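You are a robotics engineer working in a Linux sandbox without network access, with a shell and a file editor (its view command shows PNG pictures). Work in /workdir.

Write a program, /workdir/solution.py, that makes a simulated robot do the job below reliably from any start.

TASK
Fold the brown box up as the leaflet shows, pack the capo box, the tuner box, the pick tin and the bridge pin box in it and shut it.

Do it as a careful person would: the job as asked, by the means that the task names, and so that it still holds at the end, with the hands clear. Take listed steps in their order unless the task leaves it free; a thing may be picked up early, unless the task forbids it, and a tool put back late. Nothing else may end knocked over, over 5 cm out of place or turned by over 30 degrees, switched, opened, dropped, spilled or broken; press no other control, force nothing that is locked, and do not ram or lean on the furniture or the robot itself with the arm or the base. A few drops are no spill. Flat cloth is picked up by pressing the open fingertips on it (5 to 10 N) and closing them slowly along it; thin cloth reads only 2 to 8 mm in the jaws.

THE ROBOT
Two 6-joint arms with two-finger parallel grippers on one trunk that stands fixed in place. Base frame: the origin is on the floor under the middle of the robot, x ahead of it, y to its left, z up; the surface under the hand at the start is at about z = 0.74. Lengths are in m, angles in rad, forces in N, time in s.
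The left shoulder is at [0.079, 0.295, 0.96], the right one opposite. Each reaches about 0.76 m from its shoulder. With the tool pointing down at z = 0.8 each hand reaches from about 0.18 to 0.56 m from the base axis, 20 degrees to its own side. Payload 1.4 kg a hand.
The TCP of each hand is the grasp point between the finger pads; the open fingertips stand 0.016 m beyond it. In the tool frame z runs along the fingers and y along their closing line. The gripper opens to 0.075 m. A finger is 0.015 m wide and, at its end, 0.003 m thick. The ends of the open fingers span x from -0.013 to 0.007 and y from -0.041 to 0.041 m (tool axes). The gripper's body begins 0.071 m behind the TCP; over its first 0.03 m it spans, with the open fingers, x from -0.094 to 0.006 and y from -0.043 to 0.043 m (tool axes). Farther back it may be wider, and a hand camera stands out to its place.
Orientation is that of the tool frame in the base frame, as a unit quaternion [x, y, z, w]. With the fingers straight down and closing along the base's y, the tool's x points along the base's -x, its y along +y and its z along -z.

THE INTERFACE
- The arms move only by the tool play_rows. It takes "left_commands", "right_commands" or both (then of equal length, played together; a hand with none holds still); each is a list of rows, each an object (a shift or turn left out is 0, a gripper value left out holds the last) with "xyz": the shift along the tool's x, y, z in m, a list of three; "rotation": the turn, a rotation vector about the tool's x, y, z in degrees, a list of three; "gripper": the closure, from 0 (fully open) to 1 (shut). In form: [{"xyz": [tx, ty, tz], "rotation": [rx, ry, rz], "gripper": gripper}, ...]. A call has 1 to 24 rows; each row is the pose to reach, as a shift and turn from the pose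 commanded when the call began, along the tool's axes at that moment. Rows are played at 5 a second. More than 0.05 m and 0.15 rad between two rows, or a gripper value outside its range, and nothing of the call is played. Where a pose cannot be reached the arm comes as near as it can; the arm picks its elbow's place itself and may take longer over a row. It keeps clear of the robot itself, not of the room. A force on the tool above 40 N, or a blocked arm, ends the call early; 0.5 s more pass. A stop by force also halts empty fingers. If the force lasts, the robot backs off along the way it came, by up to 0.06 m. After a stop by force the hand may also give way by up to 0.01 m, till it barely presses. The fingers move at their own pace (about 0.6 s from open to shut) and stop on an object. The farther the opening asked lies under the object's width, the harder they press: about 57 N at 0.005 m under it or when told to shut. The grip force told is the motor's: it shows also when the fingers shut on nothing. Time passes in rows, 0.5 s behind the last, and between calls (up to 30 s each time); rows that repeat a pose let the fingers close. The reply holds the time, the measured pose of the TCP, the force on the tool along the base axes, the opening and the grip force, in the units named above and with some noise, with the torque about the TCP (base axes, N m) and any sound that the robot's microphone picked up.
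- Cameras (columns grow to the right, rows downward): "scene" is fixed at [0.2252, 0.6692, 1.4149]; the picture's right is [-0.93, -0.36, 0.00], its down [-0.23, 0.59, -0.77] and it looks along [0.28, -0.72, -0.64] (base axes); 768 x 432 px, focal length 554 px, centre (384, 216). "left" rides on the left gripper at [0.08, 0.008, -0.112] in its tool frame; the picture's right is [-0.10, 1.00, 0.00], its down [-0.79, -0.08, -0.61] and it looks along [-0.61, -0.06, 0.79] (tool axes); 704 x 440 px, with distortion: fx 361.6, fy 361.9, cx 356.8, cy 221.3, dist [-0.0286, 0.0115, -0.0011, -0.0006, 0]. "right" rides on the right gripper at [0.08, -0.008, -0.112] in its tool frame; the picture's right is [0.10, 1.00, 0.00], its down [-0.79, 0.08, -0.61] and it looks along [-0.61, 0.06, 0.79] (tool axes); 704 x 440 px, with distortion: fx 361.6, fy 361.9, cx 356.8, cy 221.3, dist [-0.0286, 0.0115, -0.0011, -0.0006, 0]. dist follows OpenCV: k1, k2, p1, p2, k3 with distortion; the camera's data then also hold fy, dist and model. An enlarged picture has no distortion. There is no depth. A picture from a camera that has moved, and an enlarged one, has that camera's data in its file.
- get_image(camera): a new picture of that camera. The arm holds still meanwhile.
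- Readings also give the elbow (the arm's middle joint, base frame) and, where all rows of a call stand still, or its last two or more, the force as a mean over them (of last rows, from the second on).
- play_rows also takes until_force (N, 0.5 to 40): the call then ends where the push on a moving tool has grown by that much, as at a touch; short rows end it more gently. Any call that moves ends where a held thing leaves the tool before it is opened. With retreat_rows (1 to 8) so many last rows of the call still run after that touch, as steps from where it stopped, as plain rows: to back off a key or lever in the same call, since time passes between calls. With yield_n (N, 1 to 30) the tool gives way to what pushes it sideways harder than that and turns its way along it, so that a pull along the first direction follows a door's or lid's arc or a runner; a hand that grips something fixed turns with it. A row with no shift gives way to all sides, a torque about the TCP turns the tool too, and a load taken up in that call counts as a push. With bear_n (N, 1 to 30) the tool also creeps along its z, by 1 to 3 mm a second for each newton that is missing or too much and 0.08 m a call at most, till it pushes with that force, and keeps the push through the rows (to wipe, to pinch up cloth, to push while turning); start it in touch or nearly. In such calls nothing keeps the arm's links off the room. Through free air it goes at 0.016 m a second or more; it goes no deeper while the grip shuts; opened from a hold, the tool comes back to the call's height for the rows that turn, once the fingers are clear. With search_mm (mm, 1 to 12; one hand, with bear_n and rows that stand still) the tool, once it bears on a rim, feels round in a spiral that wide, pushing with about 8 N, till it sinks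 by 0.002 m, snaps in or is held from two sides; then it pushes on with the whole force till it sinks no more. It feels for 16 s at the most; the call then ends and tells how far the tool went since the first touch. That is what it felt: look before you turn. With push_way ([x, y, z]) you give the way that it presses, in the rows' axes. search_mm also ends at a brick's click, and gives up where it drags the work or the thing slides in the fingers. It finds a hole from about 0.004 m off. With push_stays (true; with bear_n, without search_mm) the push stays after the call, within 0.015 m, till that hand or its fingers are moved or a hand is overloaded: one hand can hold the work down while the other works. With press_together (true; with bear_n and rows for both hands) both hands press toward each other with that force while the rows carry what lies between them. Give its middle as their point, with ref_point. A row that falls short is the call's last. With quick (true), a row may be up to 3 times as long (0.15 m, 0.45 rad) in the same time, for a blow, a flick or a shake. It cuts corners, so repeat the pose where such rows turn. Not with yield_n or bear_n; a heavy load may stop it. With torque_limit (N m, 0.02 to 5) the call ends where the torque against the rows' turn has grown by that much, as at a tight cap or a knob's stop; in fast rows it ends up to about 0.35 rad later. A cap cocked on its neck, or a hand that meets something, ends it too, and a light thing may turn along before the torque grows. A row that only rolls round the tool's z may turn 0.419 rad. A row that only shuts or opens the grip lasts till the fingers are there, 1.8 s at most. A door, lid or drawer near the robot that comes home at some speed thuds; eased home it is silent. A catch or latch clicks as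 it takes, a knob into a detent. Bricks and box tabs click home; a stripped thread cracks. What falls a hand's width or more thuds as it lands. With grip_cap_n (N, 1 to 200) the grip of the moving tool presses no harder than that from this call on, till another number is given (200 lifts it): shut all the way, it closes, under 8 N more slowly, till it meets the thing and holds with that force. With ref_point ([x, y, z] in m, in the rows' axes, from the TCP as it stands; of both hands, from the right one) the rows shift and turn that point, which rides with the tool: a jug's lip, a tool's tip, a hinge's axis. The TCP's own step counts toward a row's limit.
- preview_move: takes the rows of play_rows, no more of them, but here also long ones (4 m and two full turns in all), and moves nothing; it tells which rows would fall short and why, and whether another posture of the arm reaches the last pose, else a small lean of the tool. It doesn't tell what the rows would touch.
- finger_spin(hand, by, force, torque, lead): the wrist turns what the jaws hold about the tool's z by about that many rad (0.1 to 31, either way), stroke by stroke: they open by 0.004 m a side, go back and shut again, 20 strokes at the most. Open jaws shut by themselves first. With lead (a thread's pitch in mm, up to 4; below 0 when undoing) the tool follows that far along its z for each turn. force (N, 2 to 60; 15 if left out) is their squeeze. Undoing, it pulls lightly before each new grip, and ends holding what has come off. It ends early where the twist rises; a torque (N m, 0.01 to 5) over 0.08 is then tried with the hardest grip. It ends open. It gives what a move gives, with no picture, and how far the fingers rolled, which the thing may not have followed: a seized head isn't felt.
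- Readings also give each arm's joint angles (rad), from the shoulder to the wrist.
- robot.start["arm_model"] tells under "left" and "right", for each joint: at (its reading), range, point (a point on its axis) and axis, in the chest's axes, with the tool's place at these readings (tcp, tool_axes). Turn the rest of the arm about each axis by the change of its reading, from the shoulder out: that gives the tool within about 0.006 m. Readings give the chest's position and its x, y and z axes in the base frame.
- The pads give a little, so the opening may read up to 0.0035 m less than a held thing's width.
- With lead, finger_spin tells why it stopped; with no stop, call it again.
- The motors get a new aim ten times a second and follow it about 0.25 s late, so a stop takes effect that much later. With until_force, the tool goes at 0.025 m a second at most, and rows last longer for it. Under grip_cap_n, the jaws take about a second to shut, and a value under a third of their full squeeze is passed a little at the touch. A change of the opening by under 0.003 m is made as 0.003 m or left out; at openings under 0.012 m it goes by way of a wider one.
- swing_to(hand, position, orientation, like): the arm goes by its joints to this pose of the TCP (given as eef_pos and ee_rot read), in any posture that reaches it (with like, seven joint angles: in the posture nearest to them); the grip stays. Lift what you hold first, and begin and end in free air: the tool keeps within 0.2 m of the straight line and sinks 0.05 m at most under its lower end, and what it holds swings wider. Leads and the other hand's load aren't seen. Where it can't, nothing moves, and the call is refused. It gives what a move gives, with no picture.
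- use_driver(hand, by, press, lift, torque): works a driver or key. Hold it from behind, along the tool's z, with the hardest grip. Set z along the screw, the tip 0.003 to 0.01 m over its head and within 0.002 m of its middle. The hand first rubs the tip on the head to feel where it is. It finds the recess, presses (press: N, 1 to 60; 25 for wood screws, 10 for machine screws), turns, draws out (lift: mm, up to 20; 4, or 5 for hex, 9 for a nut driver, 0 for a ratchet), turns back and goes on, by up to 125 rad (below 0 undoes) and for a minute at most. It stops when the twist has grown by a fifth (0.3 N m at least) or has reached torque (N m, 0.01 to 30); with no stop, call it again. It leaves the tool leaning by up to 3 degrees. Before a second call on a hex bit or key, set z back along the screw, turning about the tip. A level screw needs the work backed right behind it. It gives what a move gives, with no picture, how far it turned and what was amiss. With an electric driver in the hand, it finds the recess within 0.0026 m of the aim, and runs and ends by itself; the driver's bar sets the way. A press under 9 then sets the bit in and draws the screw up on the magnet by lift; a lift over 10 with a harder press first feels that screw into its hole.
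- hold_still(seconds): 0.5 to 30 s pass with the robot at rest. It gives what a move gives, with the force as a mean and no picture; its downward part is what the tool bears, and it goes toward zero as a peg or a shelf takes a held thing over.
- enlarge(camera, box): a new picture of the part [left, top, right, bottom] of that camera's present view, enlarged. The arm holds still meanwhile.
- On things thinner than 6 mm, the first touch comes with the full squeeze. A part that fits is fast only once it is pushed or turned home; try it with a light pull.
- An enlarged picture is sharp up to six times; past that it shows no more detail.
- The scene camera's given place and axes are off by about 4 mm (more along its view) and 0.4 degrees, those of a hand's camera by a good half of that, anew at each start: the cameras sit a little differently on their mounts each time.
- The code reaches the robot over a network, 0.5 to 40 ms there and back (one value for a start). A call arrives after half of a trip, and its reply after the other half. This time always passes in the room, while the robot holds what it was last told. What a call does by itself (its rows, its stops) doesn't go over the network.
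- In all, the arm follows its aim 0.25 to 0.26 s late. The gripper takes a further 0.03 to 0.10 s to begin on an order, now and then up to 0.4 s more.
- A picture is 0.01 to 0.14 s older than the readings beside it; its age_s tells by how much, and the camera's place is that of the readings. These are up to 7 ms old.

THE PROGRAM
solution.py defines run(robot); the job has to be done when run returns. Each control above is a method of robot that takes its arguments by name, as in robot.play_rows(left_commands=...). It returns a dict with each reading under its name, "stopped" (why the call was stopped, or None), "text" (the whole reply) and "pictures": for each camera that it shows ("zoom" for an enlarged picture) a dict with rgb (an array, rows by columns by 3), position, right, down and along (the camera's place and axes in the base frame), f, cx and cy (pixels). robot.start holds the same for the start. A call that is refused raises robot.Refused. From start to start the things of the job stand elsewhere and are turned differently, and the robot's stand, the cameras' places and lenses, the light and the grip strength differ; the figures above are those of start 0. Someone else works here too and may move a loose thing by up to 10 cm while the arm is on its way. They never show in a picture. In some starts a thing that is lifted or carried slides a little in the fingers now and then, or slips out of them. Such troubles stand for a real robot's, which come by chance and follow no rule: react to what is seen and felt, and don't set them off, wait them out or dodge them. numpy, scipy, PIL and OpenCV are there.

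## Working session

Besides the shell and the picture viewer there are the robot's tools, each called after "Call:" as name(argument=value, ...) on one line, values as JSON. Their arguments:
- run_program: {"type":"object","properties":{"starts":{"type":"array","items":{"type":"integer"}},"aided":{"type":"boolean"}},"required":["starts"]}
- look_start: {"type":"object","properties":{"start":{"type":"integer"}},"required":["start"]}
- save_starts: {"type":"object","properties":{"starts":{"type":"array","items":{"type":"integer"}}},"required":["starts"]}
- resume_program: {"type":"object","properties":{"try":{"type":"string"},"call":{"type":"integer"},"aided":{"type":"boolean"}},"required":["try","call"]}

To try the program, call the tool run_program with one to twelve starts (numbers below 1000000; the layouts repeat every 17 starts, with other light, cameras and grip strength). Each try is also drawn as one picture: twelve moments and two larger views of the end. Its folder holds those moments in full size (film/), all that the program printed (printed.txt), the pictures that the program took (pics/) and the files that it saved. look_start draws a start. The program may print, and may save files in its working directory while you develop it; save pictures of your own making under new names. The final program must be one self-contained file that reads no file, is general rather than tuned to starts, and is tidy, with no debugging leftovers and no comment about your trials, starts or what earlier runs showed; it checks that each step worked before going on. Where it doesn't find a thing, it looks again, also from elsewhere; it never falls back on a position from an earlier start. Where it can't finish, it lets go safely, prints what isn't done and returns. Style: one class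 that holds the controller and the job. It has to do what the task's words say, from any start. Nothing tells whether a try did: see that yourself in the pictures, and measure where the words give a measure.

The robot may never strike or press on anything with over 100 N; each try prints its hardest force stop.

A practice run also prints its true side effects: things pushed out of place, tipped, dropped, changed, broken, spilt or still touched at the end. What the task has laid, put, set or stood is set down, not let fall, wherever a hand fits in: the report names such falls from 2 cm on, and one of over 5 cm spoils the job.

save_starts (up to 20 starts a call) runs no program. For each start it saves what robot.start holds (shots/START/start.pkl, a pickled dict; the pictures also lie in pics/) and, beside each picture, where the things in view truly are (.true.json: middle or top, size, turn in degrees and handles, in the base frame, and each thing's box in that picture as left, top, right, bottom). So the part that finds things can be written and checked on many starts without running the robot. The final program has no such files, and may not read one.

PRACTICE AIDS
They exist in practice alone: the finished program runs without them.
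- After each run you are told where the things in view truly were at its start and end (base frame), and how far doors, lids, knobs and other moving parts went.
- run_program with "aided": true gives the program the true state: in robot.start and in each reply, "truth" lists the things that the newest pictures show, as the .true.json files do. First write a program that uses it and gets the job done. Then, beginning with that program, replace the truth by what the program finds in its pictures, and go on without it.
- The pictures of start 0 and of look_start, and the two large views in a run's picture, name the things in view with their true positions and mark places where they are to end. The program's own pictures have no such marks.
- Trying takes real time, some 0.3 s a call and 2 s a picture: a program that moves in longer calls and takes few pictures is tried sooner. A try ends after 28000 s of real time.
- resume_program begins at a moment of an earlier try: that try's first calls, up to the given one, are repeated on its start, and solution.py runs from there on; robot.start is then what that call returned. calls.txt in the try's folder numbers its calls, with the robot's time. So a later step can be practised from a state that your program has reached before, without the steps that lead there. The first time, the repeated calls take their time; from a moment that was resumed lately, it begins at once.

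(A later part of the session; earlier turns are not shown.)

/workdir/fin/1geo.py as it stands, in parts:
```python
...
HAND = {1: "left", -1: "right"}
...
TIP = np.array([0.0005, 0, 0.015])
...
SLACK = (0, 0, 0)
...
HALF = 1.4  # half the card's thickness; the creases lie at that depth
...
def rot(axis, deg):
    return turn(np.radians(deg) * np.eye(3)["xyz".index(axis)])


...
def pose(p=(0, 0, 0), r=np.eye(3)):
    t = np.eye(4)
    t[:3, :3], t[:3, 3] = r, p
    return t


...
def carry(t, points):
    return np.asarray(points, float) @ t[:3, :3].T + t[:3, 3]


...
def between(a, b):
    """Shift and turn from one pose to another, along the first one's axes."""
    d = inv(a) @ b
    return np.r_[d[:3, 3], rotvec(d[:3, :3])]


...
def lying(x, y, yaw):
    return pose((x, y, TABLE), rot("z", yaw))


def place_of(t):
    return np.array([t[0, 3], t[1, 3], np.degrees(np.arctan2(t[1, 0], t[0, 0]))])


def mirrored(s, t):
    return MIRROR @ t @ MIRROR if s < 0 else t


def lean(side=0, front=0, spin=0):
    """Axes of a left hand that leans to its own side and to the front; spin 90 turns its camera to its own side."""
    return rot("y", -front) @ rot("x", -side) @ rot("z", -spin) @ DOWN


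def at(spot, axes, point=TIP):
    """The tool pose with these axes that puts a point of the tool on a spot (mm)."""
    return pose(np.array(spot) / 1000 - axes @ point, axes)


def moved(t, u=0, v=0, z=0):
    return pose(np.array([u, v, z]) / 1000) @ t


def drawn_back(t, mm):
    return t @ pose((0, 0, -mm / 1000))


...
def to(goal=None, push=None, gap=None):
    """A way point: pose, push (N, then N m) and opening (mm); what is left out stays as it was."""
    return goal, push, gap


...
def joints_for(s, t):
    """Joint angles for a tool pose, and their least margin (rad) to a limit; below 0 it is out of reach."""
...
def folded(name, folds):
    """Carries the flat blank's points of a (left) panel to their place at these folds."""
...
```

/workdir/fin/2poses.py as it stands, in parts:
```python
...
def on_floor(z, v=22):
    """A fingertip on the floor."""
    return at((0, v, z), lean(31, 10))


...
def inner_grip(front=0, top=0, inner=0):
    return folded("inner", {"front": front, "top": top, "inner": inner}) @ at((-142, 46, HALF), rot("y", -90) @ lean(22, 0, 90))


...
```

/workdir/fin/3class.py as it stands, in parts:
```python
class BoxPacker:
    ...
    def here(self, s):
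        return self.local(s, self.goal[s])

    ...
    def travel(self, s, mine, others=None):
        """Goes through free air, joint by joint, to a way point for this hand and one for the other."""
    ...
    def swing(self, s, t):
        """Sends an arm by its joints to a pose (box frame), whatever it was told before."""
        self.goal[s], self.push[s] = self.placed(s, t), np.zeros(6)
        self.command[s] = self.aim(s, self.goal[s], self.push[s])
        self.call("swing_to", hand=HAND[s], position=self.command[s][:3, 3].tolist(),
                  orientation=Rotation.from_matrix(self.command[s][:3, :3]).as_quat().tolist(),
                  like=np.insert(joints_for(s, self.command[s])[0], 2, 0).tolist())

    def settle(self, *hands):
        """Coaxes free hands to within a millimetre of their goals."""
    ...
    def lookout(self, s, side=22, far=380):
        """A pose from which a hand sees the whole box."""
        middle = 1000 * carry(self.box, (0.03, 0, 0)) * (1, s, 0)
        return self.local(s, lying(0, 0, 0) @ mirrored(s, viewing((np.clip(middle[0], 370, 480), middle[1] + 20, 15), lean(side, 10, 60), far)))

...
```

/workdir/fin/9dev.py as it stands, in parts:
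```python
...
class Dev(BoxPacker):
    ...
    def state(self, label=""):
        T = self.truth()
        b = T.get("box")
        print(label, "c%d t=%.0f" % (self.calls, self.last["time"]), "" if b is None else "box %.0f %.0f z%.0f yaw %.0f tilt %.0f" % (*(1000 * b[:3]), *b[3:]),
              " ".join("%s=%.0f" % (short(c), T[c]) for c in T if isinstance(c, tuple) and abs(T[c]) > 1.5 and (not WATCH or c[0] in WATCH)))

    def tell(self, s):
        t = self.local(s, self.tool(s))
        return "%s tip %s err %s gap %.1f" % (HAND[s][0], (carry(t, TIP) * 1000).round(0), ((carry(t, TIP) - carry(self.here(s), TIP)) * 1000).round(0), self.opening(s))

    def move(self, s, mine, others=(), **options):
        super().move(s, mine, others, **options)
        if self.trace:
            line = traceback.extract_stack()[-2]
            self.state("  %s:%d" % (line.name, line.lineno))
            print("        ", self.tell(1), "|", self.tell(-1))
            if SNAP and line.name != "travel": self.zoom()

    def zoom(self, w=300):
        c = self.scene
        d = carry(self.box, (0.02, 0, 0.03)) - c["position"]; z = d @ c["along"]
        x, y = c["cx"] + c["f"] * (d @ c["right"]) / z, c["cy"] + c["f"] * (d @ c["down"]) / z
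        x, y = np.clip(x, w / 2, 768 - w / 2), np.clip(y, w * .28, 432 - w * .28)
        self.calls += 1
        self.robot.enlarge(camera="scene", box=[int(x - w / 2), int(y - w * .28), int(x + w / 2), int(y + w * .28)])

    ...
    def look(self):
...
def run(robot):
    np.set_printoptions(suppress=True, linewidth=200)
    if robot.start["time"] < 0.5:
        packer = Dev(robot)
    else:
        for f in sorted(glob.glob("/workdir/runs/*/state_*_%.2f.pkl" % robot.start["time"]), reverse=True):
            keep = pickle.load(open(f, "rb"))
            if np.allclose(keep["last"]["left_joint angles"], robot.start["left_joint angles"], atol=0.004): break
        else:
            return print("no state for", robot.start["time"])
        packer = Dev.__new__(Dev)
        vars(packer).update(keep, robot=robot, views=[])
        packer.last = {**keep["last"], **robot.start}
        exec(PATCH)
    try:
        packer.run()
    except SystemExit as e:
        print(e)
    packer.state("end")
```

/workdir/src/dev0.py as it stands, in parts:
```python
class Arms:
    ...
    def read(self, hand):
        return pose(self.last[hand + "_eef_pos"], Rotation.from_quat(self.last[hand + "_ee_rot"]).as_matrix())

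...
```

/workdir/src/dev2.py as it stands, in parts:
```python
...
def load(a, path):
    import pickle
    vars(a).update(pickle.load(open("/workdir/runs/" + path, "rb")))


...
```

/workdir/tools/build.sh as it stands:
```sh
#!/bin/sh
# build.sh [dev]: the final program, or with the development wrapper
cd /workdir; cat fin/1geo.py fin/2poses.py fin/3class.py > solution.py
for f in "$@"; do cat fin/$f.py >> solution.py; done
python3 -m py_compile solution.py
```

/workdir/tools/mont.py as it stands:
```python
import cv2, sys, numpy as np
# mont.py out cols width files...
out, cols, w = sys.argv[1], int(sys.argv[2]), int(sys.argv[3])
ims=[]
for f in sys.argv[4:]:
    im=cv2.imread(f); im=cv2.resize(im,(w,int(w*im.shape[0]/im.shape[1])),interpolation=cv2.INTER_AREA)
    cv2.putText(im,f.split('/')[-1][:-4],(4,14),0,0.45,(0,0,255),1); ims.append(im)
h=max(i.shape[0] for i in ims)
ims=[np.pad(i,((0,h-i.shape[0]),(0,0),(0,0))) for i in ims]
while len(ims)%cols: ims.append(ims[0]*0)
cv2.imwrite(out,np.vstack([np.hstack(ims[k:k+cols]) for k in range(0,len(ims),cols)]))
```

```bash
cd /workdir; cat > tmp/x1.py <<'E'
import re
P = packer
def arch(x, pitch, back=0):
    hinge = np.array([69, 0, HALF]) / 1000
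    return moved(pose(hinge, rot("y", pitch)) @ pose(-hinge), u=-2 * pitch, z=207 * np.sin(np.radians(pitch - back)))
keep = P.box
P.box = lying(0, 0, 0)
P.swing(1, at((300, 430, 220), lean(10, 10, 20)))
P.swing(-1, moved(lying(0.38,0,0)[[0,1,2,3]] @ np.eye(4), z=-740) @ moved(drawn_back(arch(0, 32) @ inner_grip(), 45), v=150))
for side in (22, 32):
  for x in (370, 385, 400):
    for yaw in (-6, 0, 6):
        out = []
        for pitch, back, off in ((32, 0, 45), (32, 0, 25), (32, 0, 0), (41, 32, 0), (48, 48, 0)):
            grip = folded("inner", {}) @ at((-142, 46, HALF), rot("y", -90) @ lean(side, 0, 90))
            ts = [lying(x / 1000, y, yaw) @ mirrored(-1, drawn_back(arch(x, pitch, back) @ grip, off)) for y in (-0.12, 0.12)]
            ds = [between(P.command[-1], t) for t in ts]
            r = robot.preview_move(right_commands=[{"xyz": d[:3].tolist(), "rotation": np.degrees(d[3:]).tolist()} for d in ds])
            m = re.findall(r"row 2: ([^)]*?)short by ([\d.]+) m", r["text"])
            out.append("%4.0f%s" % (120 - 1000 * float(m[-1][1]), "b" if "body" in m[-1][0] else "?") if m else " all ")
            if "row 1:" in r["text"]: out[-1] += "!"
        print(side, x, yaw, *out)
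P.box = keep
P.swing(-1, P.lookout(-1))
for force, step, dist in ((4, 10, 30), (10, 10, 30), (10, 3, 30), (4, 3, -30), (16, 10, -30)):
    P.look()
    spot = moved(on_floor(4, 60), u=410 - 1000 * P.box[0, 3])
    P.travel(1, *[to(moved(spot, z=60), gap=0)] * 2)
    P.move(1, *[[moved(spot, z=10), to(spot, (0, 0, -force))]] * 2, rest=1)
    P.state("down"); print(P.tell(1), P.tell(-1))
    for k in (1, 2):
        P.move(1, *[[to(moved(spot, u=dist * k), (0.6 * force * np.sign(dist), 0, -force))]] * 2, step=step, rest=2)
        P.state("%d N step %d" % (force, step)); print(P.tell(1), P.tell(-1))
    P.move(1, *[[to(moved(spot, u=2*dist, z=6), SLACK), moved(spot, u=2*dist, z=50)]] * 2)
    P.box = P.box @ pose((dist*1.5/1000,0,0))
    if P.box[0,3] > 0.42: 
        pass
raise SystemExit
E
python3 - <<'E'
p='/workdir/fin/9dev.py'; t=open(p).read()
t=t.replace('''        exec(PATCH)
    try:
''','''    try:
        exec(PATCH, {**globals(), "packer": packer, "robot": robot})
''')
open(p,'w').write(t)
E
cat > fin/opts.py <<'E'
STOP, STOP_AT, TRACE, SNAP, WATCH, PATCH = (), 2, (), False, (), open("/workdir/tmp/x1.py").read()
E
sh tools/build.sh 9dev
```

```text
(no output)
```

Call:
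resume_program(try="066_start8", call=43, aided=true)

```text
start 8: the program crashed; ended at 74 s after 1 calls; force stops 0; side effects: none; picture: runs/068_start8/film.png
truly, at the start (base frame, m): brown box middle [0.301, 0.048, 0.741], turned -100.0 degrees; capo box middle [0.296, 0.251, 0.749], turned 150.0 degrees; brown box inside top [0.302, 0.048, 0.743], turned -100.0 degrees; tuner box middle [0.324, -0.208, 0.749], turned -77.0 degrees; pick tin middle [0.354, 0.349, 0.748], turned 167.0 degrees; bridge pin box middle [0.409, -0.165, 0.748], turned 94.0 degrees; brown box right side middle [0.281, -0.059, 0.741], turned to 0.0 degrees (shut 90.0, open 0.0); brown box right front ear middle [0.189, -0.042, 0.741], turned to -0.0 degrees (shut 90.0, open 0.0); brown box right back ear middle [0.371, -0.075, 0.741], turned to 0.0 degrees (shut 90.0, open 0.0); brown box front wall middle [0.211, 0.065, 0.741], turned to -0.0 degrees (shut 90.0, open 0.0); brown box wall top middle [0.185, 0.069, 0.741], turned to -0.0 degrees (shut 90.0, open 0.0); brown box back wall middle [0.391, 0.032, 0.741], turned to -0.0 degrees (shut 90.0, open 0.0); brown box left side middle [0.32, 0.156, 0.741], turned to 0.0 degrees (shut 90.0, open 0.0); brown box inner wall middle [0.16, 0.074, 0.741], turned to -0.0 degrees (shut 90.0, open 0.0); brown box left back ear middle [0.41, 0.139, 0.741], turned to 0.0 degrees (shut 90.0, open 0.0); brown box right lid wing middle [0.461, -0.081, 0.741], turned to 0.0 degrees (shut 90.0, open 0.0)
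truly, at the end (base frame, m): brown box middle [0.301, 0.048, 0.742], turned -100.0 degrees; capo box middle [0.296, 0.251, 0.749], turned 150.0 degrees; brown box inside top [0.302, 0.048, 0.743], turned -100.0 degrees; tuner box middle [0.324, -0.208, 0.749], turned -77.0 degrees; pick tin middle [0.354, 0.349, 0.748], turned 167.0 degrees; bridge pin box middle [0.409, -0.165, 0.748], turned 94.0 degrees; brown box left back ear middle [0.41, 0.139, 0.742], turned to 0.0 degrees (shut 90.0, open 0.0); brown box right back ear middle [0.371, -0.075, 0.742], turned to 0.0 degrees (shut 90.0, open 0.0); brown box back wall middle [0.391, 0.032, 0.742], turned to -0.0 degrees (shut 90.0, open 0.0); brown box left lid wing middle [0.497, 0.113, 0.742], turned to 0.1 degrees (shut 90.0, open 0.0); brown box right lid wing middle [0.461, -0.081, 0.742], turned to 0.1 degrees (shut 90.0, open 0.0); brown box lid middle [0.476, 0.016, 0.742], turned to 0.2 degrees (shut 90.0, open 0.0); brown box left side middle [0.32, 0.156, 0.742], turned to 0.0 degrees (shut 90.0, open 0.0); brown box right side middle [0.281, -0.059, 0.742], turned to 0.0 degrees (shut 90.0, open 0.0); brown box lid flap middle [0.557, 0.002, 0.742], turned to -0.0 degrees (shut 90.0, open 0.0); brown box left front ear middle [0.228, 0.172, 0.742], turned to -0.0 degrees (shut 90.0, open 0.0)
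truly, parts that move: brown box right side turns from 90 (shut) to 0 (open) degrees: 0 at the start, 0 to 0 on the way, 0 at the end; brown box right front ear turns from 90 (shut) to 0 (open) degrees: -0 at the start, -0 to -0 on the way, -0 at the end; brown box right back ear turns from 90 (shut) to 0 (open) degrees: 0 at the start, 0 to 0 on the way, 0 at the end; brown box front wall turns from 90 (shut) to 0 (open) degrees: -0 at the start, -0 to -0 on the way, -0 at the end; brown box wall top turns from 90 (shut) to 0 (open) degrees: -0 at the start, -0 to -0 on the way, -0 at the end; brown box back wall turns from 90 (shut) to 0 (open) degrees: -0 at the start, -0 to -0 on the way, -0 at the end; brown box left side turns from 90 (shut) to 0 (open) degrees: 0 at the start, 0 to 0 on the way, 0 at the end; brown box inner wall turns from 90 (shut) to 0 (open) degrees: -0 at the start, -0 to -0 on the way, -0 at the end
Traceback (most recent call last):
  File "solution.py", line 629, in call
    reply = getattr(self.robot, control)(**arguments)
Refused: it found no way there; nothing moved

During handling of the above exception, another exception occurred:

Traceback (most recent call last):
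  File "solution.py", line 1435, in run
    exec(PATCH, {**globals(), "packer": packer, "robot": robot})
    ~~~~^^^^^^^^^^^^^^^^^^^^^^^^^^^^^^^^^^^^^^^^^^^^^^^^^^^^^^^^
  File "<string>", line 8, in <module>
  File "solution.py", line 727, in swing
    self.call("swing_to", hand=HAND[s], position=self.command[s][:3, 3].tolist(),
    ~~~~~~~~~^^^^^^^^^^^^^^^^^^^^^^^^^^^^^^^^^^^^^^^^^^^^^^^^^^^^^^^^^^^^^^^^^^^^
  File "solution.py", line 1340, in call
    reply = super().call(control, **arguments)
  File "solution.py", line 631, in call
    raise RuntimeError(refusal)
RuntimeError: it found no way there; nothing moved
```

```bash
cd /workdir; sed -i 's/^P.swing(-1, moved(lying.*/P.swing(-1, moved(drawn_back(arch(0, 32) @ inner_grip(), 45), u=400, v=120))/' tmp/x1.py; sh tools/build.sh 9dev
```

```text
(no output)
```

Call:
resume_program(try="066_start8", call=43, aided=true)

```text
start 8: the program crashed; ended at 74 s after 1 calls; force stops 0; side effects: none; picture: runs/069_start8/film.png
truly, at the start (base frame, m): brown box middle [0.301, 0.048, 0.741], turned -100.0 degrees; capo box middle [0.296, 0.251, 0.749], turned 150.0 degrees; brown box inside top [0.302, 0.048, 0.743], turned -100.0 degrees; tuner box middle [0.324, -0.208, 0.749], turned -77.0 degrees; pick tin middle [0.354, 0.349, 0.748], turned 167.0 degrees; bridge pin box middle [0.409, -0.165, 0.748], turned 94.0 degrees; brown box right side middle [0.281, -0.059, 0.741], turned to 0.0 degrees (shut 90.0, open 0.0); brown box right front ear middle [0.189, -0.042, 0.741], turned to -0.0 degrees (shut 90.0, open 0.0); brown box right back ear middle [0.371, -0.075, 0.741], turned to 0.0 degrees (shut 90.0, open 0.0); brown box front wall middle [0.211, 0.065, 0.741], turned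 to -0.0 degrees (shut 90.0, open 0.0); brown box wall top middle [0.185, 0.069, 0.741], turned to -0.0 degrees (shut 90.0, open 0.0); brown box back wall middle [0.391, 0.032, 0.741], turned to -0.0 degrees (shut 90.0, open 0.0); brown box left side middle [0.32, 0.156, 0.741], turned to 0.0 degrees (shut 90.0, open 0.0); brown box inner wall middle [0.16, 0.074, 0.741], turned to -0.0 degrees (shut 90.0, open 0.0); brown box left back ear middle [0.41, 0.139, 0.741], turned to 0.0 degrees (shut 90.0, open 0.0); brown box right lid wing middle [0.461, -0.081, 0.741], turned to 0.0 degrees (shut 90.0, open 0.0)
truly, at the end (base frame, m): brown box middle [0.301, 0.048, 0.742], turned -100.0 degrees; capo box middle [0.296, 0.251, 0.749], turned 150.0 degrees; brown box inside top [0.302, 0.048, 0.743], turned -100.0 degrees; tuner box middle [0.324, -0.208, 0.749], turned -77.0 degrees; pick tin middle [0.354, 0.349, 0.748], turned 167.0 degrees; brown box left back ear middle [0.41, 0.139, 0.742], turned to 0.0 degrees (shut 90.0, open 0.0); brown box right back ear middle [0.371, -0.075, 0.742], turned to 0.0 degrees (shut 90.0, open 0.0); brown box back wall middle [0.391, 0.032, 0.742], turned to -0.0 degrees (shut 90.0, open 0.0); brown box left lid wing middle [0.497, 0.113, 0.742], turned to 0.1 degrees (shut 90.0, open 0.0); brown box right lid wing middle [0.461, -0.081, 0.742], turned to 0.1 degrees (shut 90.0, open 0.0); brown box lid middle [0.476, 0.016, 0.742], turned to 0.2 degrees (shut 90.0, open 0.0); brown box left side middle [0.32, 0.156, 0.742], turned to 0.0 degrees (shut 90.0, open 0.0); brown box right side middle [0.281, -0.059, 0.742], turned to 0.0 degrees (shut 90.0, open 0.0); brown box lid flap middle [0.557, 0.002, 0.742], turned to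 -0.0 degrees (shut 90.0, open 0.0); brown box left front ear middle [0.228, 0.172, 0.742], turned to -0.0 degrees (shut 90.0, open 0.0); brown box right front ear middle [0.189, -0.042, 0.742], turned to -0.0 degrees (shut 90.0, open 0.0)
truly, parts that move: brown box right side turns from 90 (shut) to 0 (open) degrees: 0 at the start, 0 to 0 on the way, 0 at the end; brown box right front ear turns from 90 (shut) to 0 (open) degrees: -0 at the start, -0 to -0 on the way, -0 at the end; brown box right back ear turns from 90 (shut) to 0 (open) degrees: 0 at the start, 0 to 0 on the way, 0 at the end; brown box front wall turns from 90 (shut) to 0 (open) degrees: -0 at the start, -0 to -0 on the way, -0 at the end; brown box wall top turns from 90 (shut) to 0 (open) degrees: -0 at the start, -0 to -0 on the way, -0 at the end; brown box back wall turns from 90 (shut) to 0 (open) degrees: -0 at the start, -0 to -0 on the way, -0 at the end; brown box left side turns from 90 (shut) to 0 (open) degrees: 0 at the start, 0 to 0 on the way, 0 at the end; brown box inner wall turns from 90 (shut) to 0 (open) degrees: -0 at the start, -0 to -0 on the way, -0 at the end
Traceback (most recent call last):
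  File "solution.py", line 629, in call
    reply = getattr(self.robot, control)(**arguments)
Refused: it found no way there; nothing moved

During handling of the above exception, another exception occurred:

Traceback (most recent call last):
  File "solution.py", line 1435, in run
    exec(PATCH, {**globals(), "packer": packer, "robot": robot})
    ~~~~^^^^^^^^^^^^^^^^^^^^^^^^^^^^^^^^^^^^^^^^^^^^^^^^^^^^^^^^
  File "<string>", line 8, in <module>
  File "solution.py", line 727, in swing
    self.call("swing_to", hand=HAND[s], position=self.command[s][:3, 3].tolist(),
    ~~~~~~~~~^^^^^^^^^^^^^^^^^^^^^^^^^^^^^^^^^^^^^^^^^^^^^^^^^^^^^^^^^^^^^^^^^^^^
  File "solution.py", line 1340, in call
    reply = super().call(control, **arguments)
  File "solution.py", line 631, in call
    raise RuntimeError(refusal)
RuntimeError: it found no way there; nothing moved
```

```bash
cd /workdir; python3 - <<'E'
exec(open('fin/1geo.py').read()+open('fin/2poses.py').read())
for x in (220,300):
    print(joints_for(1,lying(0,0,0)@at((x, 430, 220), lean(10, 10, 20))))
E
cat runs/069_start8/calls.txt | tail -3; python3 - <<'E'
import pickle,glob
k=pickle.load(open(glob.glob('/workdir/runs/066_start8/state_43*')[0],'rb')); print({a:b for a,b in k['last'].items() if 'joint' in a or 'eef' in a})
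E
```

```text
(array([-0.7120846 , -0.1876987 ,  1.99738158,  1.31542325,  1.32514087,
       -1.07442339]), np.float64(0.22057675332078697))
(array([-0.53053563,  0.04838276,  1.77897189,  1.25282395,  1.3322317 ,
       -0.88754688]), np.float64(0.283176051953004))
41 70.5 s play_rows
42 72.6 s play_rows
43 74.0 s play_rows
{'left_eef_pos': [0.4085, 0.0981, 0.8042], 'left_joint angles': [0.49, 0.546, 0.0, 1.847, 0.536, 1.251, -1.166], 'right_eef_pos': [0.3922, -0.0333, 0.8052], 'right_joint angles': [0.688, 0.597, 0.0, 1.765, 0.475, 1.419, -0.757], "left joints allow a turn about the tool's z of": [0.873, -3.316], "right joints allow a turn about the tool's z of": [2.967, -1.222]}
```

```bash
cd /workdir; sed -i 's/^P.swing(1, at((300, 430, 220), lean(10, 10, 20)))/P.travel(1, at((300, 430, 220), lean(10, 10, 20)))/; s/^P.swing(-1, moved/P.travel(-1, moved/; s/^P.swing(-1, P.lookout(-1))/P.travel(-1, P.lookout(-1))/' tmp/x1.py; sh tools/build.sh 9dev
```

```text
(no output)
```

Call:
resume_program(try="066_start8", call=43, aided=true)

```text
start 8: the program crashed; ended at 158 s after 131 calls; force stops 0; side effects: spares box is still touched; picture: runs/070_start8/film.png
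truly, at the start (base frame, m): brown box middle [0.301, 0.048, 0.741], turned -100.0 degrees; capo box middle [0.296, 0.251, 0.749], turned 150.0 degrees; brown box inside top [0.302, 0.048, 0.743], turned -100.0 degrees; tuner box middle [0.324, -0.208, 0.749], turned -77.0 degrees; pick tin middle [0.354, 0.349, 0.748], turned 167.0 degrees; bridge pin box middle [0.409, -0.165, 0.748], turned 94.0 degrees; brown box right side middle [0.281, -0.059, 0.741], turned to 0.0 degrees (shut 90.0, open 0.0); brown box right front ear middle [0.189, -0.042, 0.741], turned to -0.0 degrees (shut 90.0, open 0.0); brown box right back ear middle [0.371, -0.075, 0.741], turned to 0.0 degrees (shut 90.0, open 0.0); brown box front wall middle [0.211, 0.065, 0.741], turned to -0.0 degrees (shut 90.0, open 0.0); brown box wall top middle [0.185, 0.069, 0.741], turned to -0.0 degrees (shut 90.0, open 0.0); brown box back wall middle [0.391, 0.032, 0.741], turned to -0.0 degrees (shut 90.0, open 0.0); brown box left side middle [0.32, 0.156, 0.741], turned to 0.0 degrees (shut 90.0, open 0.0); brown box inner wall middle [0.16, 0.074, 0.741], turned to -0.0 degrees (shut 90.0, open 0.0); brown box left back ear middle [0.41, 0.139, 0.741], turned to 0.0 degrees (shut 90.0, open 0.0); brown box right lid wing middle [0.461, -0.081, 0.741], turned to 0.0 degrees (shut 90.0, open 0.0)
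truly, at the end (base frame, m): brown box middle [0.359, 0.039, 0.741], turned -101.0 degrees; capo box middle [0.296, 0.251, 0.749], turned 150.0 degrees; brown box inside top [0.361, 0.039, 0.743], turned -101.0 degrees; tuner box middle [0.324, -0.208, 0.749], turned -77.0 degrees; pick tin middle [0.354, 0.349, 0.748], turned 167.0 degrees; bridge pin box middle [0.409, -0.165, 0.748], turned 94.0 degrees; brown box right side middle [0.338, -0.068, 0.742], turned to 1.2 degrees (shut 90.0, open 0.0); brown box left side middle [0.38, 0.146, 0.742], turned to 0.9 degrees (shut 90.0, open 0.0); brown box right back ear middle [0.428, -0.085, 0.742], turned to 0.8 degrees (shut 90.0, open 0.0); brown box left back ear middle [0.469, 0.129, 0.742], turned to 0.6 degrees (shut 90.0, open 0.0); brown box back wall middle [0.449, 0.022, 0.742], turned to 0.3 degrees (shut 90.0, open 0.0); brown box left front ear middle [0.287, 0.164, 0.742], turned to 0.3 degrees (shut 90.0, open 0.0); brown box right front ear middle [0.246, -0.05, 0.742], turned to 0.3 degrees (shut 90.0, open 0.0); brown box front wall middle [0.269, 0.057, 0.742], turned to 0.5 degrees (shut 90.0, open 0.0); brown box right lid wing middle [0.518, -0.092, 0.742], turned to 0.7 degrees (shut 90.0, open 0.0); brown box left lid wing middle [0.556, 0.102, 0.742], turned to 0.6 degrees (shut 90.0, open 0.0)
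truly, parts that move: brown box right side turns from 90 (shut) to 0 (open) degrees: 0 at the start, 0 to 1.4 on the way, 1.2 at the end; brown box right front ear turns from 90 (shut) to 0 (open) degrees: -0 at the start, -0.1 to 0.3 on the way, 0.3 at the end; brown box right back ear turns from 90 (shut) to 0 (open) degrees: 0 at the start, 0 to 0.8 on the way, 0.8 at the end; brown box front wall turns from 90 (shut) to 0 (open) degrees: -0 at the start, -0 to 0.5 on the way, 0.5 at the end; brown box wall top turns from 90 (shut) to 0 (open) degrees: -0 at the start, -0 to 0.1 on the way, 0 at the end; brown box back wall turns from 90 (shut) to 0 (open) degrees: -0 at the start, -0 to 0.3 on the way, 0.3 at the end; brown box left side turns from 90 (shut) to 0 (open) degrees: 0 at the start, 0 to 0.9 on the way, 0.9 at the end; brown box inner wall turns from 90 (shut) to 0 (open) degrees: -0 at the start, -0 to -0 on the way, 0 at the end
 gap 0.0 r tip [86. 68. -0.] err [-28.   8.  -4.] gap 0.0
10 N step 10 c61 t=110 box 361 39 z741 yaw -11 tilt 0 
l tip [122.  64.   1.] err [-23.   4.  -3.] gap 0.0 r tip [119.  68.  -1.] err [-25.   8.  -5.] gap 0.0
look[62] t=115 cpu 0.5 box 363 43 -10.7 off -4 5 0 
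down c67 t=122 box 367 38 z741 yaw -11 tilt 0 
l tip [41. 62.  2.] err [-6.  2. -2.] gap 0.0 r tip [41. 64.  2.] err [-6.  4. -2.] gap 0.0
10 N step 3 c68 t=124 box 373 36 z741 yaw -11 tilt 0 
l tip [51. 63.  1.] err [-27.   3.  -3.] gap 0.0 r tip [53. 66.  0.] err [-24.   6.  -4.] gap 0.0
10 N step 3 c69 t=127 box 383 34 z741 yaw -11 tilt 0 
l tip [73. 63.  0.] err [-34.   3.  -4.] gap 0.0 r tip [72. 66. -0.] err [-35.   6.  -4.] gap 0.0
look[70] t=133 cpu 0.5 box 381 39 -10.2 off -4 6 1 
down c75 t=138 box 385 33 z741 yaw -11 tilt 0 
l tip [22. 64.  3.] err [-7.  4. -1.] gap 0.0 r tip [23. 66.  3.] err [-6.  6. -1.] gap 0.0
4 N step 3 c76 t=141 box 381 34 z741 yaw -11 tilt 0 
l tip [ 9. 64.  4.] err [11.  4. -0.] gap 0.0 r tip [ 7. 63.  4.] err [8. 3. 0.] gap 0.0
4 N step 3 c77 t=144 box 371 36 z741 yaw -11 tilt 0 
l tip [-21.  64.   4.] err [11.  4.  0.] gap 0.0 r tip [-25.  61.   5.] err [7. 1. 1.] gap 0.0
look[78] t=149 cpu 0.5 box 365 42 -10.3 off -4 5 1 
down c83 t=156 box 369 37 z741 yaw -11 tilt 0 
l tip [39. 64. -0.] err [-6.  4. -4.] gap 0.0 r tip [39. 67.  1.] err [-6.  7. -3.] gap 0.0
   >> call 84 t=158.4 stopped: stopped in row 7 (right hand): the arm was blocked (hand on something outside); the commanded pose is now the 
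Traceback (most recent call last):
  File "solution.py", line 1435, in run
    exec(PATCH, {**globals(), "packer": packer, "robot": robot})
    ~~~~^^^^^^^^^^^^^^^^^^^^^^^^^^^^^^^^^^^^^^^^^^^^^^^^^^^^^^^^
  File "<string>", line 32, in <module>
  File "solution.py", line 1366, in move
    super().move(s, mine, others, **options)
    ~~~~~~~~~~~~^^^^^^^^^^^^^^^^^^^^^^^^^^^^
  File "solution.py", line 709, in move
    self.play(*self.in_short_rows(rows, gaps))
    ~~~~~~~~~^^^^^^^^^^^^^^^^^^^^^^^^^^^^^^^^^
  File "solution.py", line 650, in play
    raise RuntimeError(reply["stopped"] or "a pose was out of reach")
RuntimeError: stopped in row 7 (right hand): the arm was blocked (hand on something outside); the commanded pose is now the measured one
```

```bash
cd /workdir; head -34 runs/070_start8/printed.txt | cut -c1-150
```

```text
22 370 -6  all !  all !  all !  all !  all !
22 370 0  all !  all !  all   all   all 
22 370 6  all !  all !  all   all   all 
22 385 -6  all !  all !  all   all   all 
22 385 0  all !  all   all   all   all 
22 385 6  all !  all   all   all   all 
22 400 -6   64b  all   all   all   all 
22 400 0  all   all   all   all   all 
22 400 6  all   all   all   all   all 
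32 370 -6  all !  all !  all !  all !  all 
32 370 0  all !  all !  all   all   all 
32 370 6  all !  all !  all   all !  all 
32 385 -6  all !  all !  all   all   all 
32 385 0  all !  all   all   all   all 
32 385 6  all !  all   all   all !  all 
32 400 -6  all   all   all   all   all 
32 400 0  all   all   all   all   all 
32 400 6  all   all   all   all   all 
look[46] t=87 cpu 0.6 box 297 52 -9.7 off -4 4 0 
down c51 t=93 box 301 48 z741 yaw -10 tilt 0 
l tip [107.  64.   3.] err [-6.  4. -1.] gap 0.0 r tip [105.  64.   3.] err [-8.  4. -1.] gap 0.0
4 N step 10 c52 t=94 box 311 47 z742 yaw -10 tilt 0 
l tip [131.  63.   2.] err [-12.   3.  -2.] gap 0.0 r tip [128.  64.   1.] err [-15.   4.  -3.] gap 0.0
4 N step 10 c53 t=96 box 329 44 z741 yaw -11 tilt 0 
l tip [170.  62.   2.] err [-4.  2. -2.] gap 0.0 r tip [168.  64.   1.] err [-5.  4. -3.] gap 0.0
look[54] t=100 cpu 0.5 box 325 49 -10.0 off -4 5 1 
down c59 t=107 box 329 44 z741 yaw -11 tilt 0 
l tip [77. 62.  1.] err [-8.  2. -3.] gap 0.0 r tip [77. 66.  2.] err [-7.  6. -2.] gap 0.0
10 N step 10 c60 t=108 box 334 43 z741 yaw -11 tilt 0 
l tip [85. 63.  2.] err [-29.   3.  -2.] gap 0.0 r tip [86. 68. -0.] err [-28.   8.  -4.] gap 0.0
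10 N step 10 c61 t=110 box 361 39 z741 yaw -11 tilt 0 
l tip [122.  64.   1.] err [-23.   4.  -3.] gap 0.0 r tip [119.  68.  -1.] err [-25.   8.  -5.] gap 0.0
look[62] t=115 cpu 0.5 box 363 43 -10.7 off -4 5 0 
down c67 t=122 box 367 38 z741 yaw -11 tilt 0 
```

```bash
cd /workdir; cat > tmp/x1.py <<'E'
import re
P = packer
def arch(x, pitch, back=0):
    hinge = np.array([69, 0, HALF]) / 1000
    return moved(pose(hinge, rot("y", pitch)) @ pose(-hinge), u=-2 * pitch, z=207 * np.sin(np.radians(pitch - back)))
keep = P.box
P.box = lying(0, 0, 0)
P.travel(1, at((300, 430, 220), lean(10, 10, 20)))
P.travel(-1, moved(drawn_back(arch(0, 32) @ inner_grip(), 45), u=470, v=0))
first = True
for side in (22, 32):
  for y in (-0.08, -0.04, 0, 0.04, 0.08):
    line = []
    for yaw in (-6, 0, 6):
        out = []
        for pitch, back, off in ((32, 0, 45), (32, 0, 0), (48, 48, 0)):
            grip = folded("inner", {}) @ at((-142, 46, HALF), rot("y", -90) @ lean(side, 0, 90))
            ts = [lying(x, y, yaw) @ mirrored(-1, drawn_back(arch(x, pitch, back) @ grip, off)) for x in (0.47, 0.3)]
            ds = [between(P.command[-1], t) for t in ts]
            r = robot.preview_move(right_commands=[{"xyz": d[:3].tolist(), "rotation": np.degrees(d[3:]).tolist()} for d in ds])
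            if first: print(r["text"][:400]); first = False
            m = re.findall(r"row 2: ([^)]*?)short by ([\d.]+) m", r["text"])
            out.append("%4.0f%s" % (300 + 1000 * float(m[-1][1]), "b" if "body" in m[-1][0] else "?") if m else " all ")
            if "row 1:" in r["text"]: out[-1] += "!"
        line.append(" ".join(out))
    print(side, "%5.2f" % y, " | ".join(line))
P.box = keep
P.travel(-1, P.lookout(-1))
P.look()
def slide(self, goal):
    def in_notch(v, z):
        return at((125 + (v - 100) / 2, v, z), lean(12, np.interp(self.box[0, 3], (0.3, 0.46), (12, 30)), 90))
    self.travel(1, *[to(in_notch(112, 60), gap=0)] * 2)
    self.move(1, *[[in_notch(112, 12)]] * 2, rest=1)
    self.settle(1, -1)
    self.move(1, *[[to(in_notch(112, 1), (0, 0, -0.5)), to(in_notch(100, 1), (0, -1.5, -0.5))]] * 2, step=6, rest=1)
    self.state("in"); print(self.tell(1), self.tell(-1)); self.zoom()
    self.box = goal
    self.move(1, *[[in_notch(100, 1)]] * 2, step=10, rest=2)
    self.state("there"); print(self.tell(1), self.tell(-1)); self.zoom()
    self.move(1, *[[to(in_notch(108, 3), SLACK), in_notch(112, 50)]] * 2)
for goal in ((0.385, 0.03, -2), (0.40, 0.0, 5), (0.34, 0.04, -6)):
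    slide(P, lying(*goal)); P.look()
raise SystemExit
E
sh tools/build.sh 9dev
```

```text
(no output)
```

Call:
resume_program(try="066_start8", call=43, aided=true)

```text
start 8: the program ran to its end; ended at 134 s after 140 calls; force stops 0; side effects: none; picture: runs/071_start8/film.png
truly, at the start (base frame, m): brown box middle [0.301, 0.048, 0.741], turned -100.0 degrees; capo box middle [0.296, 0.251, 0.749], turned 150.0 degrees; brown box inside top [0.302, 0.048, 0.743], turned -100.0 degrees; tuner box middle [0.324, -0.208, 0.749], turned -77.0 degrees; pick tin middle [0.354, 0.349, 0.748], turned 167.0 degrees; bridge pin box middle [0.409, -0.165, 0.748], turned 94.0 degrees; brown box right side middle [0.281, -0.059, 0.741], turned to 0.0 degrees (shut 90.0, open 0.0); brown box right front ear middle [0.189, -0.042, 0.741], turned to -0.0 degrees (shut 90.0, open 0.0); brown box right back ear middle [0.371, -0.075, 0.741], turned to 0.0 degrees (shut 90.0, open 0.0); brown box front wall middle [0.211, 0.065, 0.741], turned to -0.0 degrees (shut 90.0, open 0.0); brown box wall top middle [0.185, 0.069, 0.741], turned to -0.0 degrees (shut 90.0, open 0.0); brown box back wall middle [0.391, 0.032, 0.741], turned to -0.0 degrees (shut 90.0, open 0.0); brown box left side middle [0.32, 0.156, 0.741], turned to 0.0 degrees (shut 90.0, open 0.0); brown box inner wall middle [0.16, 0.074, 0.741], turned to -0.0 degrees (shut 90.0, open 0.0); brown box left back ear middle [0.41, 0.139, 0.741], turned to 0.0 degrees (shut 90.0, open 0.0); brown box right lid wing middle [0.461, -0.081, 0.741], turned to 0.0 degrees (shut 90.0, open 0.0)
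truly, at the end (base frame, m): brown box middle [0.344, 0.047, 0.741], turned -105.0 degrees; capo box middle [0.296, 0.251, 0.749], turned 150.0 degrees; brown box inside top [0.346, 0.047, 0.743], turned -105.0 degrees; tuner box middle [0.324, -0.208, 0.749], turned -77.0 degrees; pick tin middle [0.354, 0.349, 0.748], turned 167.0 degrees; bridge pin box middle [0.409, -0.165, 0.748], turned 94.0 degrees; brown box left front ear middle [0.281, 0.176, 0.742], turned to 0.0 degrees (shut 90.0, open 0.0); brown box right side middle [0.317, -0.059, 0.742], turned to 0.0 degrees (shut 90.0, open 0.0); brown box left side middle [0.372, 0.153, 0.742], turned to 0.0 degrees (shut 90.0, open 0.0); brown box right back ear middle [0.405, -0.081, 0.742], turned to 0.0 degrees (shut 90.0, open 0.0); brown box right front ear middle [0.225, -0.035, 0.742], turned to 0.0 degrees (shut 90.0, open 0.0); brown box front wall middle [0.255, 0.07, 0.742], turned to 0.0 degrees (shut 90.0, open 0.0); brown box wall top middle [0.23, 0.077, 0.742], turned to -0.0 degrees (shut 90.0, open 0.0); brown box inner wall middle [0.206, 0.083, 0.742], turned to 0.0 degrees (shut 90.0, open 0.0); brown box left back ear middle [0.46, 0.129, 0.742], turned to 0.0 degrees (shut 90.0, open 0.0); power plug middle [0.36, -0.291, 0.746], turned -90.0 degrees
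truly, parts that move: brown box right side turns from 90 (shut) to 0 (open) degrees: 0 at the start, 0 to 0 on the way, 0 at the end; brown box right front ear turns from 90 (shut) to 0 (open) degrees: -0 at the start, -0 to -0 on the way, 0 at the end; brown box right back ear turns from 90 (shut) to 0 (open) degrees: 0 at the start, 0 to 0 on the way, 0 at the end; brown box front wall turns from 90 (shut) to 0 (open) degrees: -0 at the start, -0 to -0 on the way, 0 at the end; brown box wall top turns from 90 (shut) to 0 (open) degrees: -0 at the start, -0 to -0 on the way, -0 at the end; brown box back wall turns from 90 (shut) to 0 (open) degrees: -0 at the start, -0 to -0 on the way, 0 at the end; brown box left side turns from 90 (shut) to 0 (open) degrees: 0 at the start, 0 to 0 on the way, 0 at the end; brown box inner wall turns from 90 (shut) to 0 (open) degrees: -0 at the start, -0 to -0 on the way, 0 at the end
right hand would fall short: row 2 (row 2: the arm would meet the robot's body; short by 0.073 m and 0.0 rad; another posture of the arm reaches the last pose)
22 -0.08  373b  342b  340b |  378b  353b  350b |  374b  349b  336b
22 -0.04  400b  362b  325b |  all   333b  all  |  352b  317b  314b
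22  0.00  396b  357b  319b |  391b  356b  318b |  all   333b  all 
22  0.04  394b  361b  323b |  387b  352b  312b |  376b  345b  307b
22  0.08  402b  365b  326b |  385b  353b  319b |  376b  341b  all 
32 -0.08  384b  343b  347b |  377b  348b  344b |  370b  335b  325b
32 -0.04  all   342b  all  |  356b  all   306b |  350b  313b  315b
32  0.00  391b  357b  322b |  all   332b  all  |  313b  all   all 
32  0.04  389b  353b  317b |  376b  347b  311b |  all   318b  all 
32  0.08  388b  354b  318b |  378b  346b  307b |  358b  333b  all 
look[46] t=86 cpu 0.5 box 297 52 -9.7 off -4 4 0 
in c56 t=95 box 301 48 z742 yaw -10 tilt 0 
l tip [127.  96.   3.] err [ 2. -4.  2.] gap 0.0 r tip [127.  95.   6.] err [ 2. -5.  5.] gap 0.0
there c58 t=98 box 330 51 z741 yaw -14 tilt 0 
l tip [120.  86.   6.] err [ -5. -14.   5.] gap 0.0 r tip [125.  91.   4.] err [-0. -9.  3.] gap 0.0
look[60] t=102 cpu 0.5 box 326 56 -13.6 off -4 5 0 
in c71 t=112 box 330 51 z742 yaw -14 tilt 0 
l tip [126.  97.   2.] err [ 1. -3.  1.] gap 0.0 r tip [126.  97.   3.] err [ 1. -3.  2.] gap 0.0
there c73 t=115 box 349 49 z742 yaw -17 tilt 0 
l tip [114.  96.   4.] err [-11.  -4.   3.] gap 0.0 r tip [125.  91.   6.] err [-0. -9.  5.] gap 0.0
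look[75] t=119 cpu 0.5 box 346 54 -16.1 off -3 5 1 
in c86 t=128 box 349 49 z742 yaw -17 tilt 0 
l tip [125.  99.   1.] err [-0. -1.  0.] gap 0.0 r tip [126.  94.   5.] err [ 1. -6.  4.] gap 0.0
there c88 t=130 box 345 46 z742 yaw -15 tilt 0 
l tip [133.  89.   3.] err [  8. -11.   2.] gap 0.0 r tip [125.  91.   4.] err [ 0. -9.  3.] gap 0.0
look[90] t=134 cpu 0.5 box 340 52 -14.0 off -4 5 1 

end c93 t=134 box 344 47 z741 yaw -15 tilt 0
```

```bash
cd /workdir; python3 tools/mont.py tmp/m.png 2 760 $(ls runs/071_start8/pics/*zoom*.png | head -4)
```

```text
(no output)
```

View /workdir/tmp/m.png

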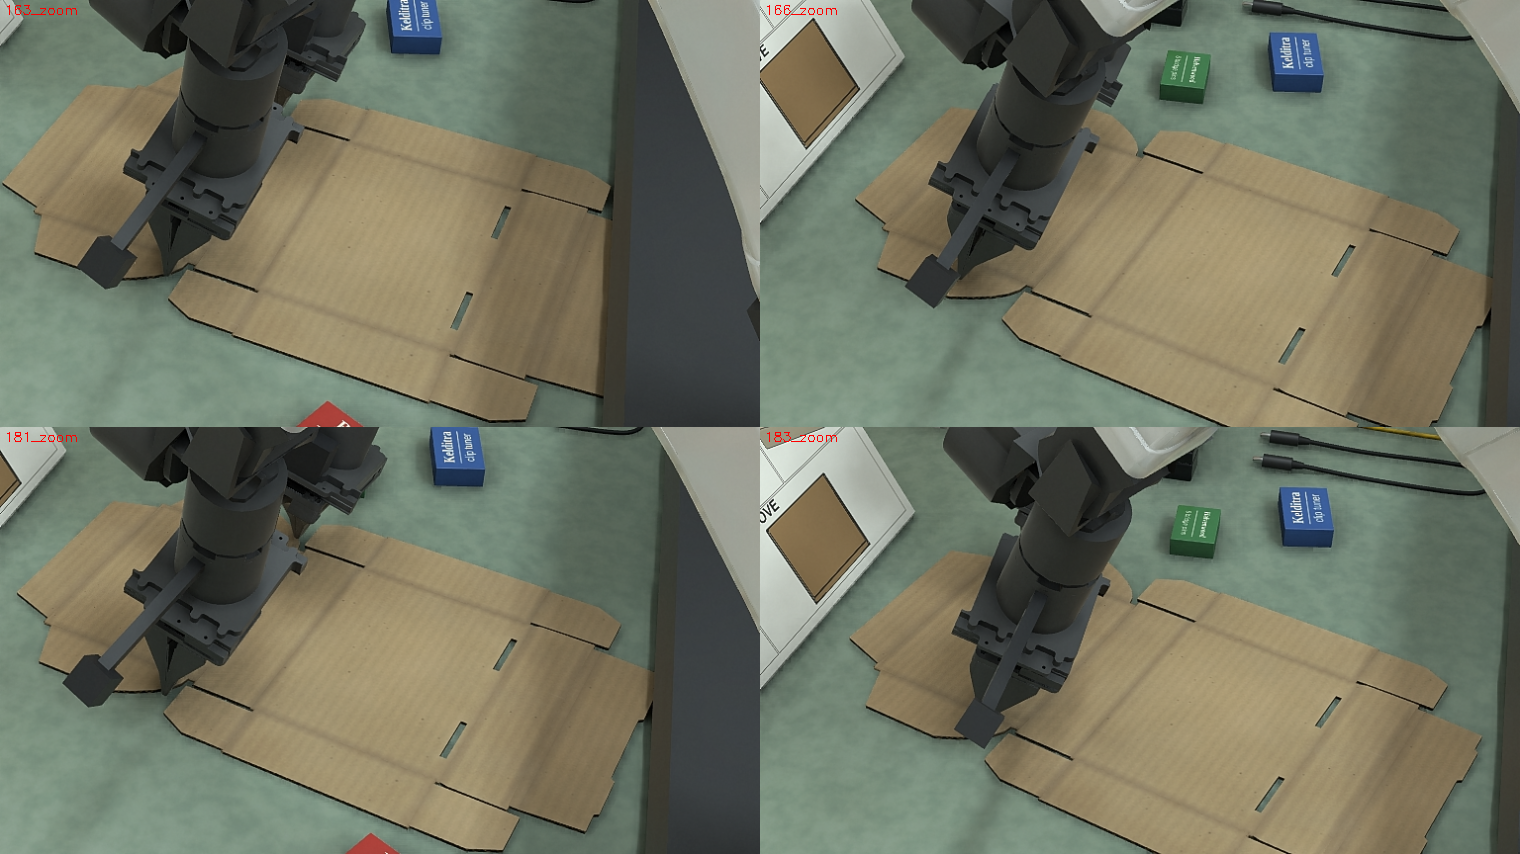

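```bash
cd /workdir; cat > tmp/x1.py <<'E'
P = packer
P.look()
def slide(self, goal, force):
    def in_notch(z):
        return at((132, 108, z), lean(12, np.interp(self.box[0, 3], (0.3, 0.46), (8, 30)), 90))
    self.travel(1, *[to(in_notch(60), gap=0)] * 2)
    self.move(1, *[[in_notch(10)]] * 2, rest=1)
    self.settle(1, -1)
    self.move(1, *[[in_notch(0), to(push=(0, 0, -force))]] * 2, step=4, rest=1)
    self.state("in"); print(self.tell(1), self.tell(-1))
    self.box = goal
    ways = {s: carry(in_notch(0), TIP) - carry(self.here(s), TIP) for s in HAND}
    self.move(1, *([to(in_notch(0), force * (ways[s] / (np.linalg.norm(ways[s]) + 0.002) - (0, 0, 1)))] for s in HAND), step=8, rest=2)
    self.state("there %s" % (place_of(goal),)); print(self.tell(1), self.tell(-1))
    self.move(1, *[[to(in_notch(5), SLACK), in_notch(50)]] * 2)
for goal, force in (((0.385, 0.03, -2), 3), ((0.39, -0.01, 8), 3), ((0.33, 0.05, -8), 2), ((0.385, 0.03, -2), 2)):
    slide(P, lying(*goal), force); P.look()
raise SystemExit
E
sh tools/build.sh 9dev
```

```text
(no output)
```

Call:
resume_program(try="066_start8", call=43, aided=true)

```text
start 8: the program ran to its end; ended at 141 s after 53 calls; force stops 0; side effects: none; picture: runs/072_start8/film.png
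truly, at the start (base frame, m): brown box middle [0.301, 0.048, 0.741], turned -100.0 degrees; capo box middle [0.296, 0.251, 0.749], turned 150.0 degrees; brown box inside top [0.302, 0.048, 0.743], turned -100.0 degrees; tuner box middle [0.324, -0.208, 0.749], turned -77.0 degrees; pick tin middle [0.354, 0.349, 0.748], turned 167.0 degrees; bridge pin box middle [0.409, -0.165, 0.748], turned 94.0 degrees; brown box right side middle [0.281, -0.059, 0.741], turned to 0.0 degrees (shut 90.0, open 0.0); brown box right front ear middle [0.189, -0.042, 0.741], turned to -0.0 degrees (shut 90.0, open 0.0); brown box right back ear middle [0.371, -0.075, 0.741], turned to 0.0 degrees (shut 90.0, open 0.0); brown box front wall middle [0.211, 0.065, 0.741], turned to -0.0 degrees (shut 90.0, open 0.0); brown box wall top middle [0.185, 0.069, 0.741], turned to -0.0 degrees (shut 90.0, open 0.0); brown box back wall middle [0.391, 0.032, 0.741], turned to -0.0 degrees (shut 90.0, open 0.0); brown box left side middle [0.32, 0.156, 0.741], turned to 0.0 degrees (shut 90.0, open 0.0); brown box inner wall middle [0.16, 0.074, 0.741], turned to -0.0 degrees (shut 90.0, open 0.0); brown box left back ear middle [0.41, 0.139, 0.741], turned to 0.0 degrees (shut 90.0, open 0.0); brown box right lid wing middle [0.461, -0.081, 0.741], turned to 0.0 degrees (shut 90.0, open 0.0)
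truly, at the end (base frame, m): brown box middle [0.357, 0.024, 0.742], turned -93.0 degrees; capo box middle [0.296, 0.251, 0.749], turned 150.0 degrees; brown box inside top [0.358, 0.024, 0.743], turned -93.0 degrees; tuner box middle [0.324, -0.208, 0.749], turned -77.0 degrees; pick tin middle [0.354, 0.349, 0.748], turned 167.0 degrees; bridge pin box middle [0.409, -0.165, 0.748], turned 94.0 degrees; brown box left side middle [0.361, 0.133, 0.742], turned to 0.1 degrees (shut 90.0, open 0.0); brown box right side middle [0.352, -0.085, 0.742], turned to 0.0 degrees (shut 90.0, open 0.0); brown box left front ear middle [0.267, 0.137, 0.742], turned to 0.1 degrees (shut 90.0, open 0.0); brown box right front ear middle [0.258, -0.081, 0.742], turned to 0.1 degrees (shut 90.0, open 0.0); brown box right back ear middle [0.443, -0.089, 0.742], turned to 0.0 degrees (shut 90.0, open 0.0); brown box left back ear middle [0.452, 0.129, 0.742], turned to 0.3 degrees (shut 90.0, open 0.0); power plug middle [0.36, -0.291, 0.746], turned -90.0 degrees; brown box front wall middle [0.265, 0.028, 0.742], turned to -0.0 degrees (shut 90.0, open 0.0); brown box back wall middle [0.448, 0.02, 0.742], turned to 0.0 degrees (shut 90.0, open 0.0); brown box wall top middle [0.239, 0.029, 0.742], turned to 0.0 degrees (shut 90.0, open 0.0)
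truly, parts that move: brown box right side turns from 90 (shut) to 0 (open) degrees: 0 at the start, 0 to 0 on the way, 0 at the end; brown box right front ear turns from 90 (shut) to 0 (open) degrees: -0 at the start, -0 to 0.1 on the way, 0.1 at the end; brown box right back ear turns from 90 (shut) to 0 (open) degrees: 0 at the start, 0 to 0 on the way, 0 at the end; brown box front wall turns from 90 (shut) to 0 (open) degrees: -0 at the start, -0 to -0 on the way, -0 at the end; brown box wall top turns from 90 (shut) to 0 (open) degrees: -0 at the start, -0 to -0 on the way, 0 at the end; brown box back wall turns from 90 (shut) to 0 (open) degrees: -0 at the start, -0 to -0 on the way, 0 at the end; brown box left side turns from 90 (shut) to 0 (open) degrees: 0 at the start, 0 to 0.1 on the way, 0.1 at the end; brown box inner wall turns from 90 (shut) to 0 (open) degrees: -0 at the start, -0 to -0 on the way, 0 at the end
look[43] t=76 cpu 0.5 box 296 54 -9.5 off -5 6 0 
in c54 t=86 box 301 48 z742 yaw -10 tilt 0 
l tip [131. 108.   2.] err [-1. -0.  2.] gap 0.0 r tip [131. 109.   2.] err [-1.  1.  2.] gap 0.0
there [ 0.385  0.03  -2.   ] c55 t=90 box 329 25 z742 yaw 0 tilt 0 
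l tip [ 59. 112.  -0.] err [-73.   4.  -0.] gap 0.0 r tip [139. 110.   3.] err [7. 2. 3.] gap 0.0
look[56] t=94 cpu 0.6 box 326 30 0.3 off -3 5 0 
in c67 t=104 box 329 25 z742 yaw 0 tilt 0 
l tip [132. 108.   1.] err [-0.  0.  1.] gap 0.0 r tip [131. 107.   0.] err [-1. -1.  0.] gap 0.0
there [ 0.39 -0.01  8.  ] c68 t=106 box 368 8 z742 yaw 1 tilt 0 
l tip [134. 107.   4.] err [ 2. -1.  4.] gap 0.0 r tip [137. 111.   0.] err [5. 3. 0.] gap 0.0
look[69] t=110 cpu 0.5 box 364 14 1.8 off -4 6 1 
in c80 t=120 box 368 8 z742 yaw 1 tilt 0 
l tip [131. 108.   3.] err [-1.  0.  3.] gap 0.0 r tip [130. 109.  -0.] err [-2.  1. -0.] gap 0.0
there [ 0.33  0.05 -8.  ] c81 t=122 box 343 31 z742 yaw -6 tilt 0 
l tip [136. 102.   0.] err [ 4. -6.  0.] gap 0.0 r tip [135. 110.   0.] err [3. 2. 0.] gap 0.0
look[82] t=126 cpu 0.5 box 338 38 -5.8 off -4 6 1 
in c91 t=134 box 342 32 z742 yaw -7 tilt 0 
l tip [131. 109.   1.] err [-1.  1.  1.] gap 0.0 r tip [132. 105.   1.] err [-0. -3.  1.] gap 0.0
there [ 0.385  0.03  -2.   ] c92 t=136 box 357 24 z742 yaw -3 tilt 0 
l tip [ 92. 108.  -0.] err [-40.  -0.  -0.] gap 0.0 r tip [134. 107.   3.] err [ 2. -1.  3.] gap 0.0
look[93] t=140 cpu 0.5 box 353 29 -1.8 off -4 5 1 

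end c96 t=140 box 357 24 z742 yaw -3 tilt 0
```

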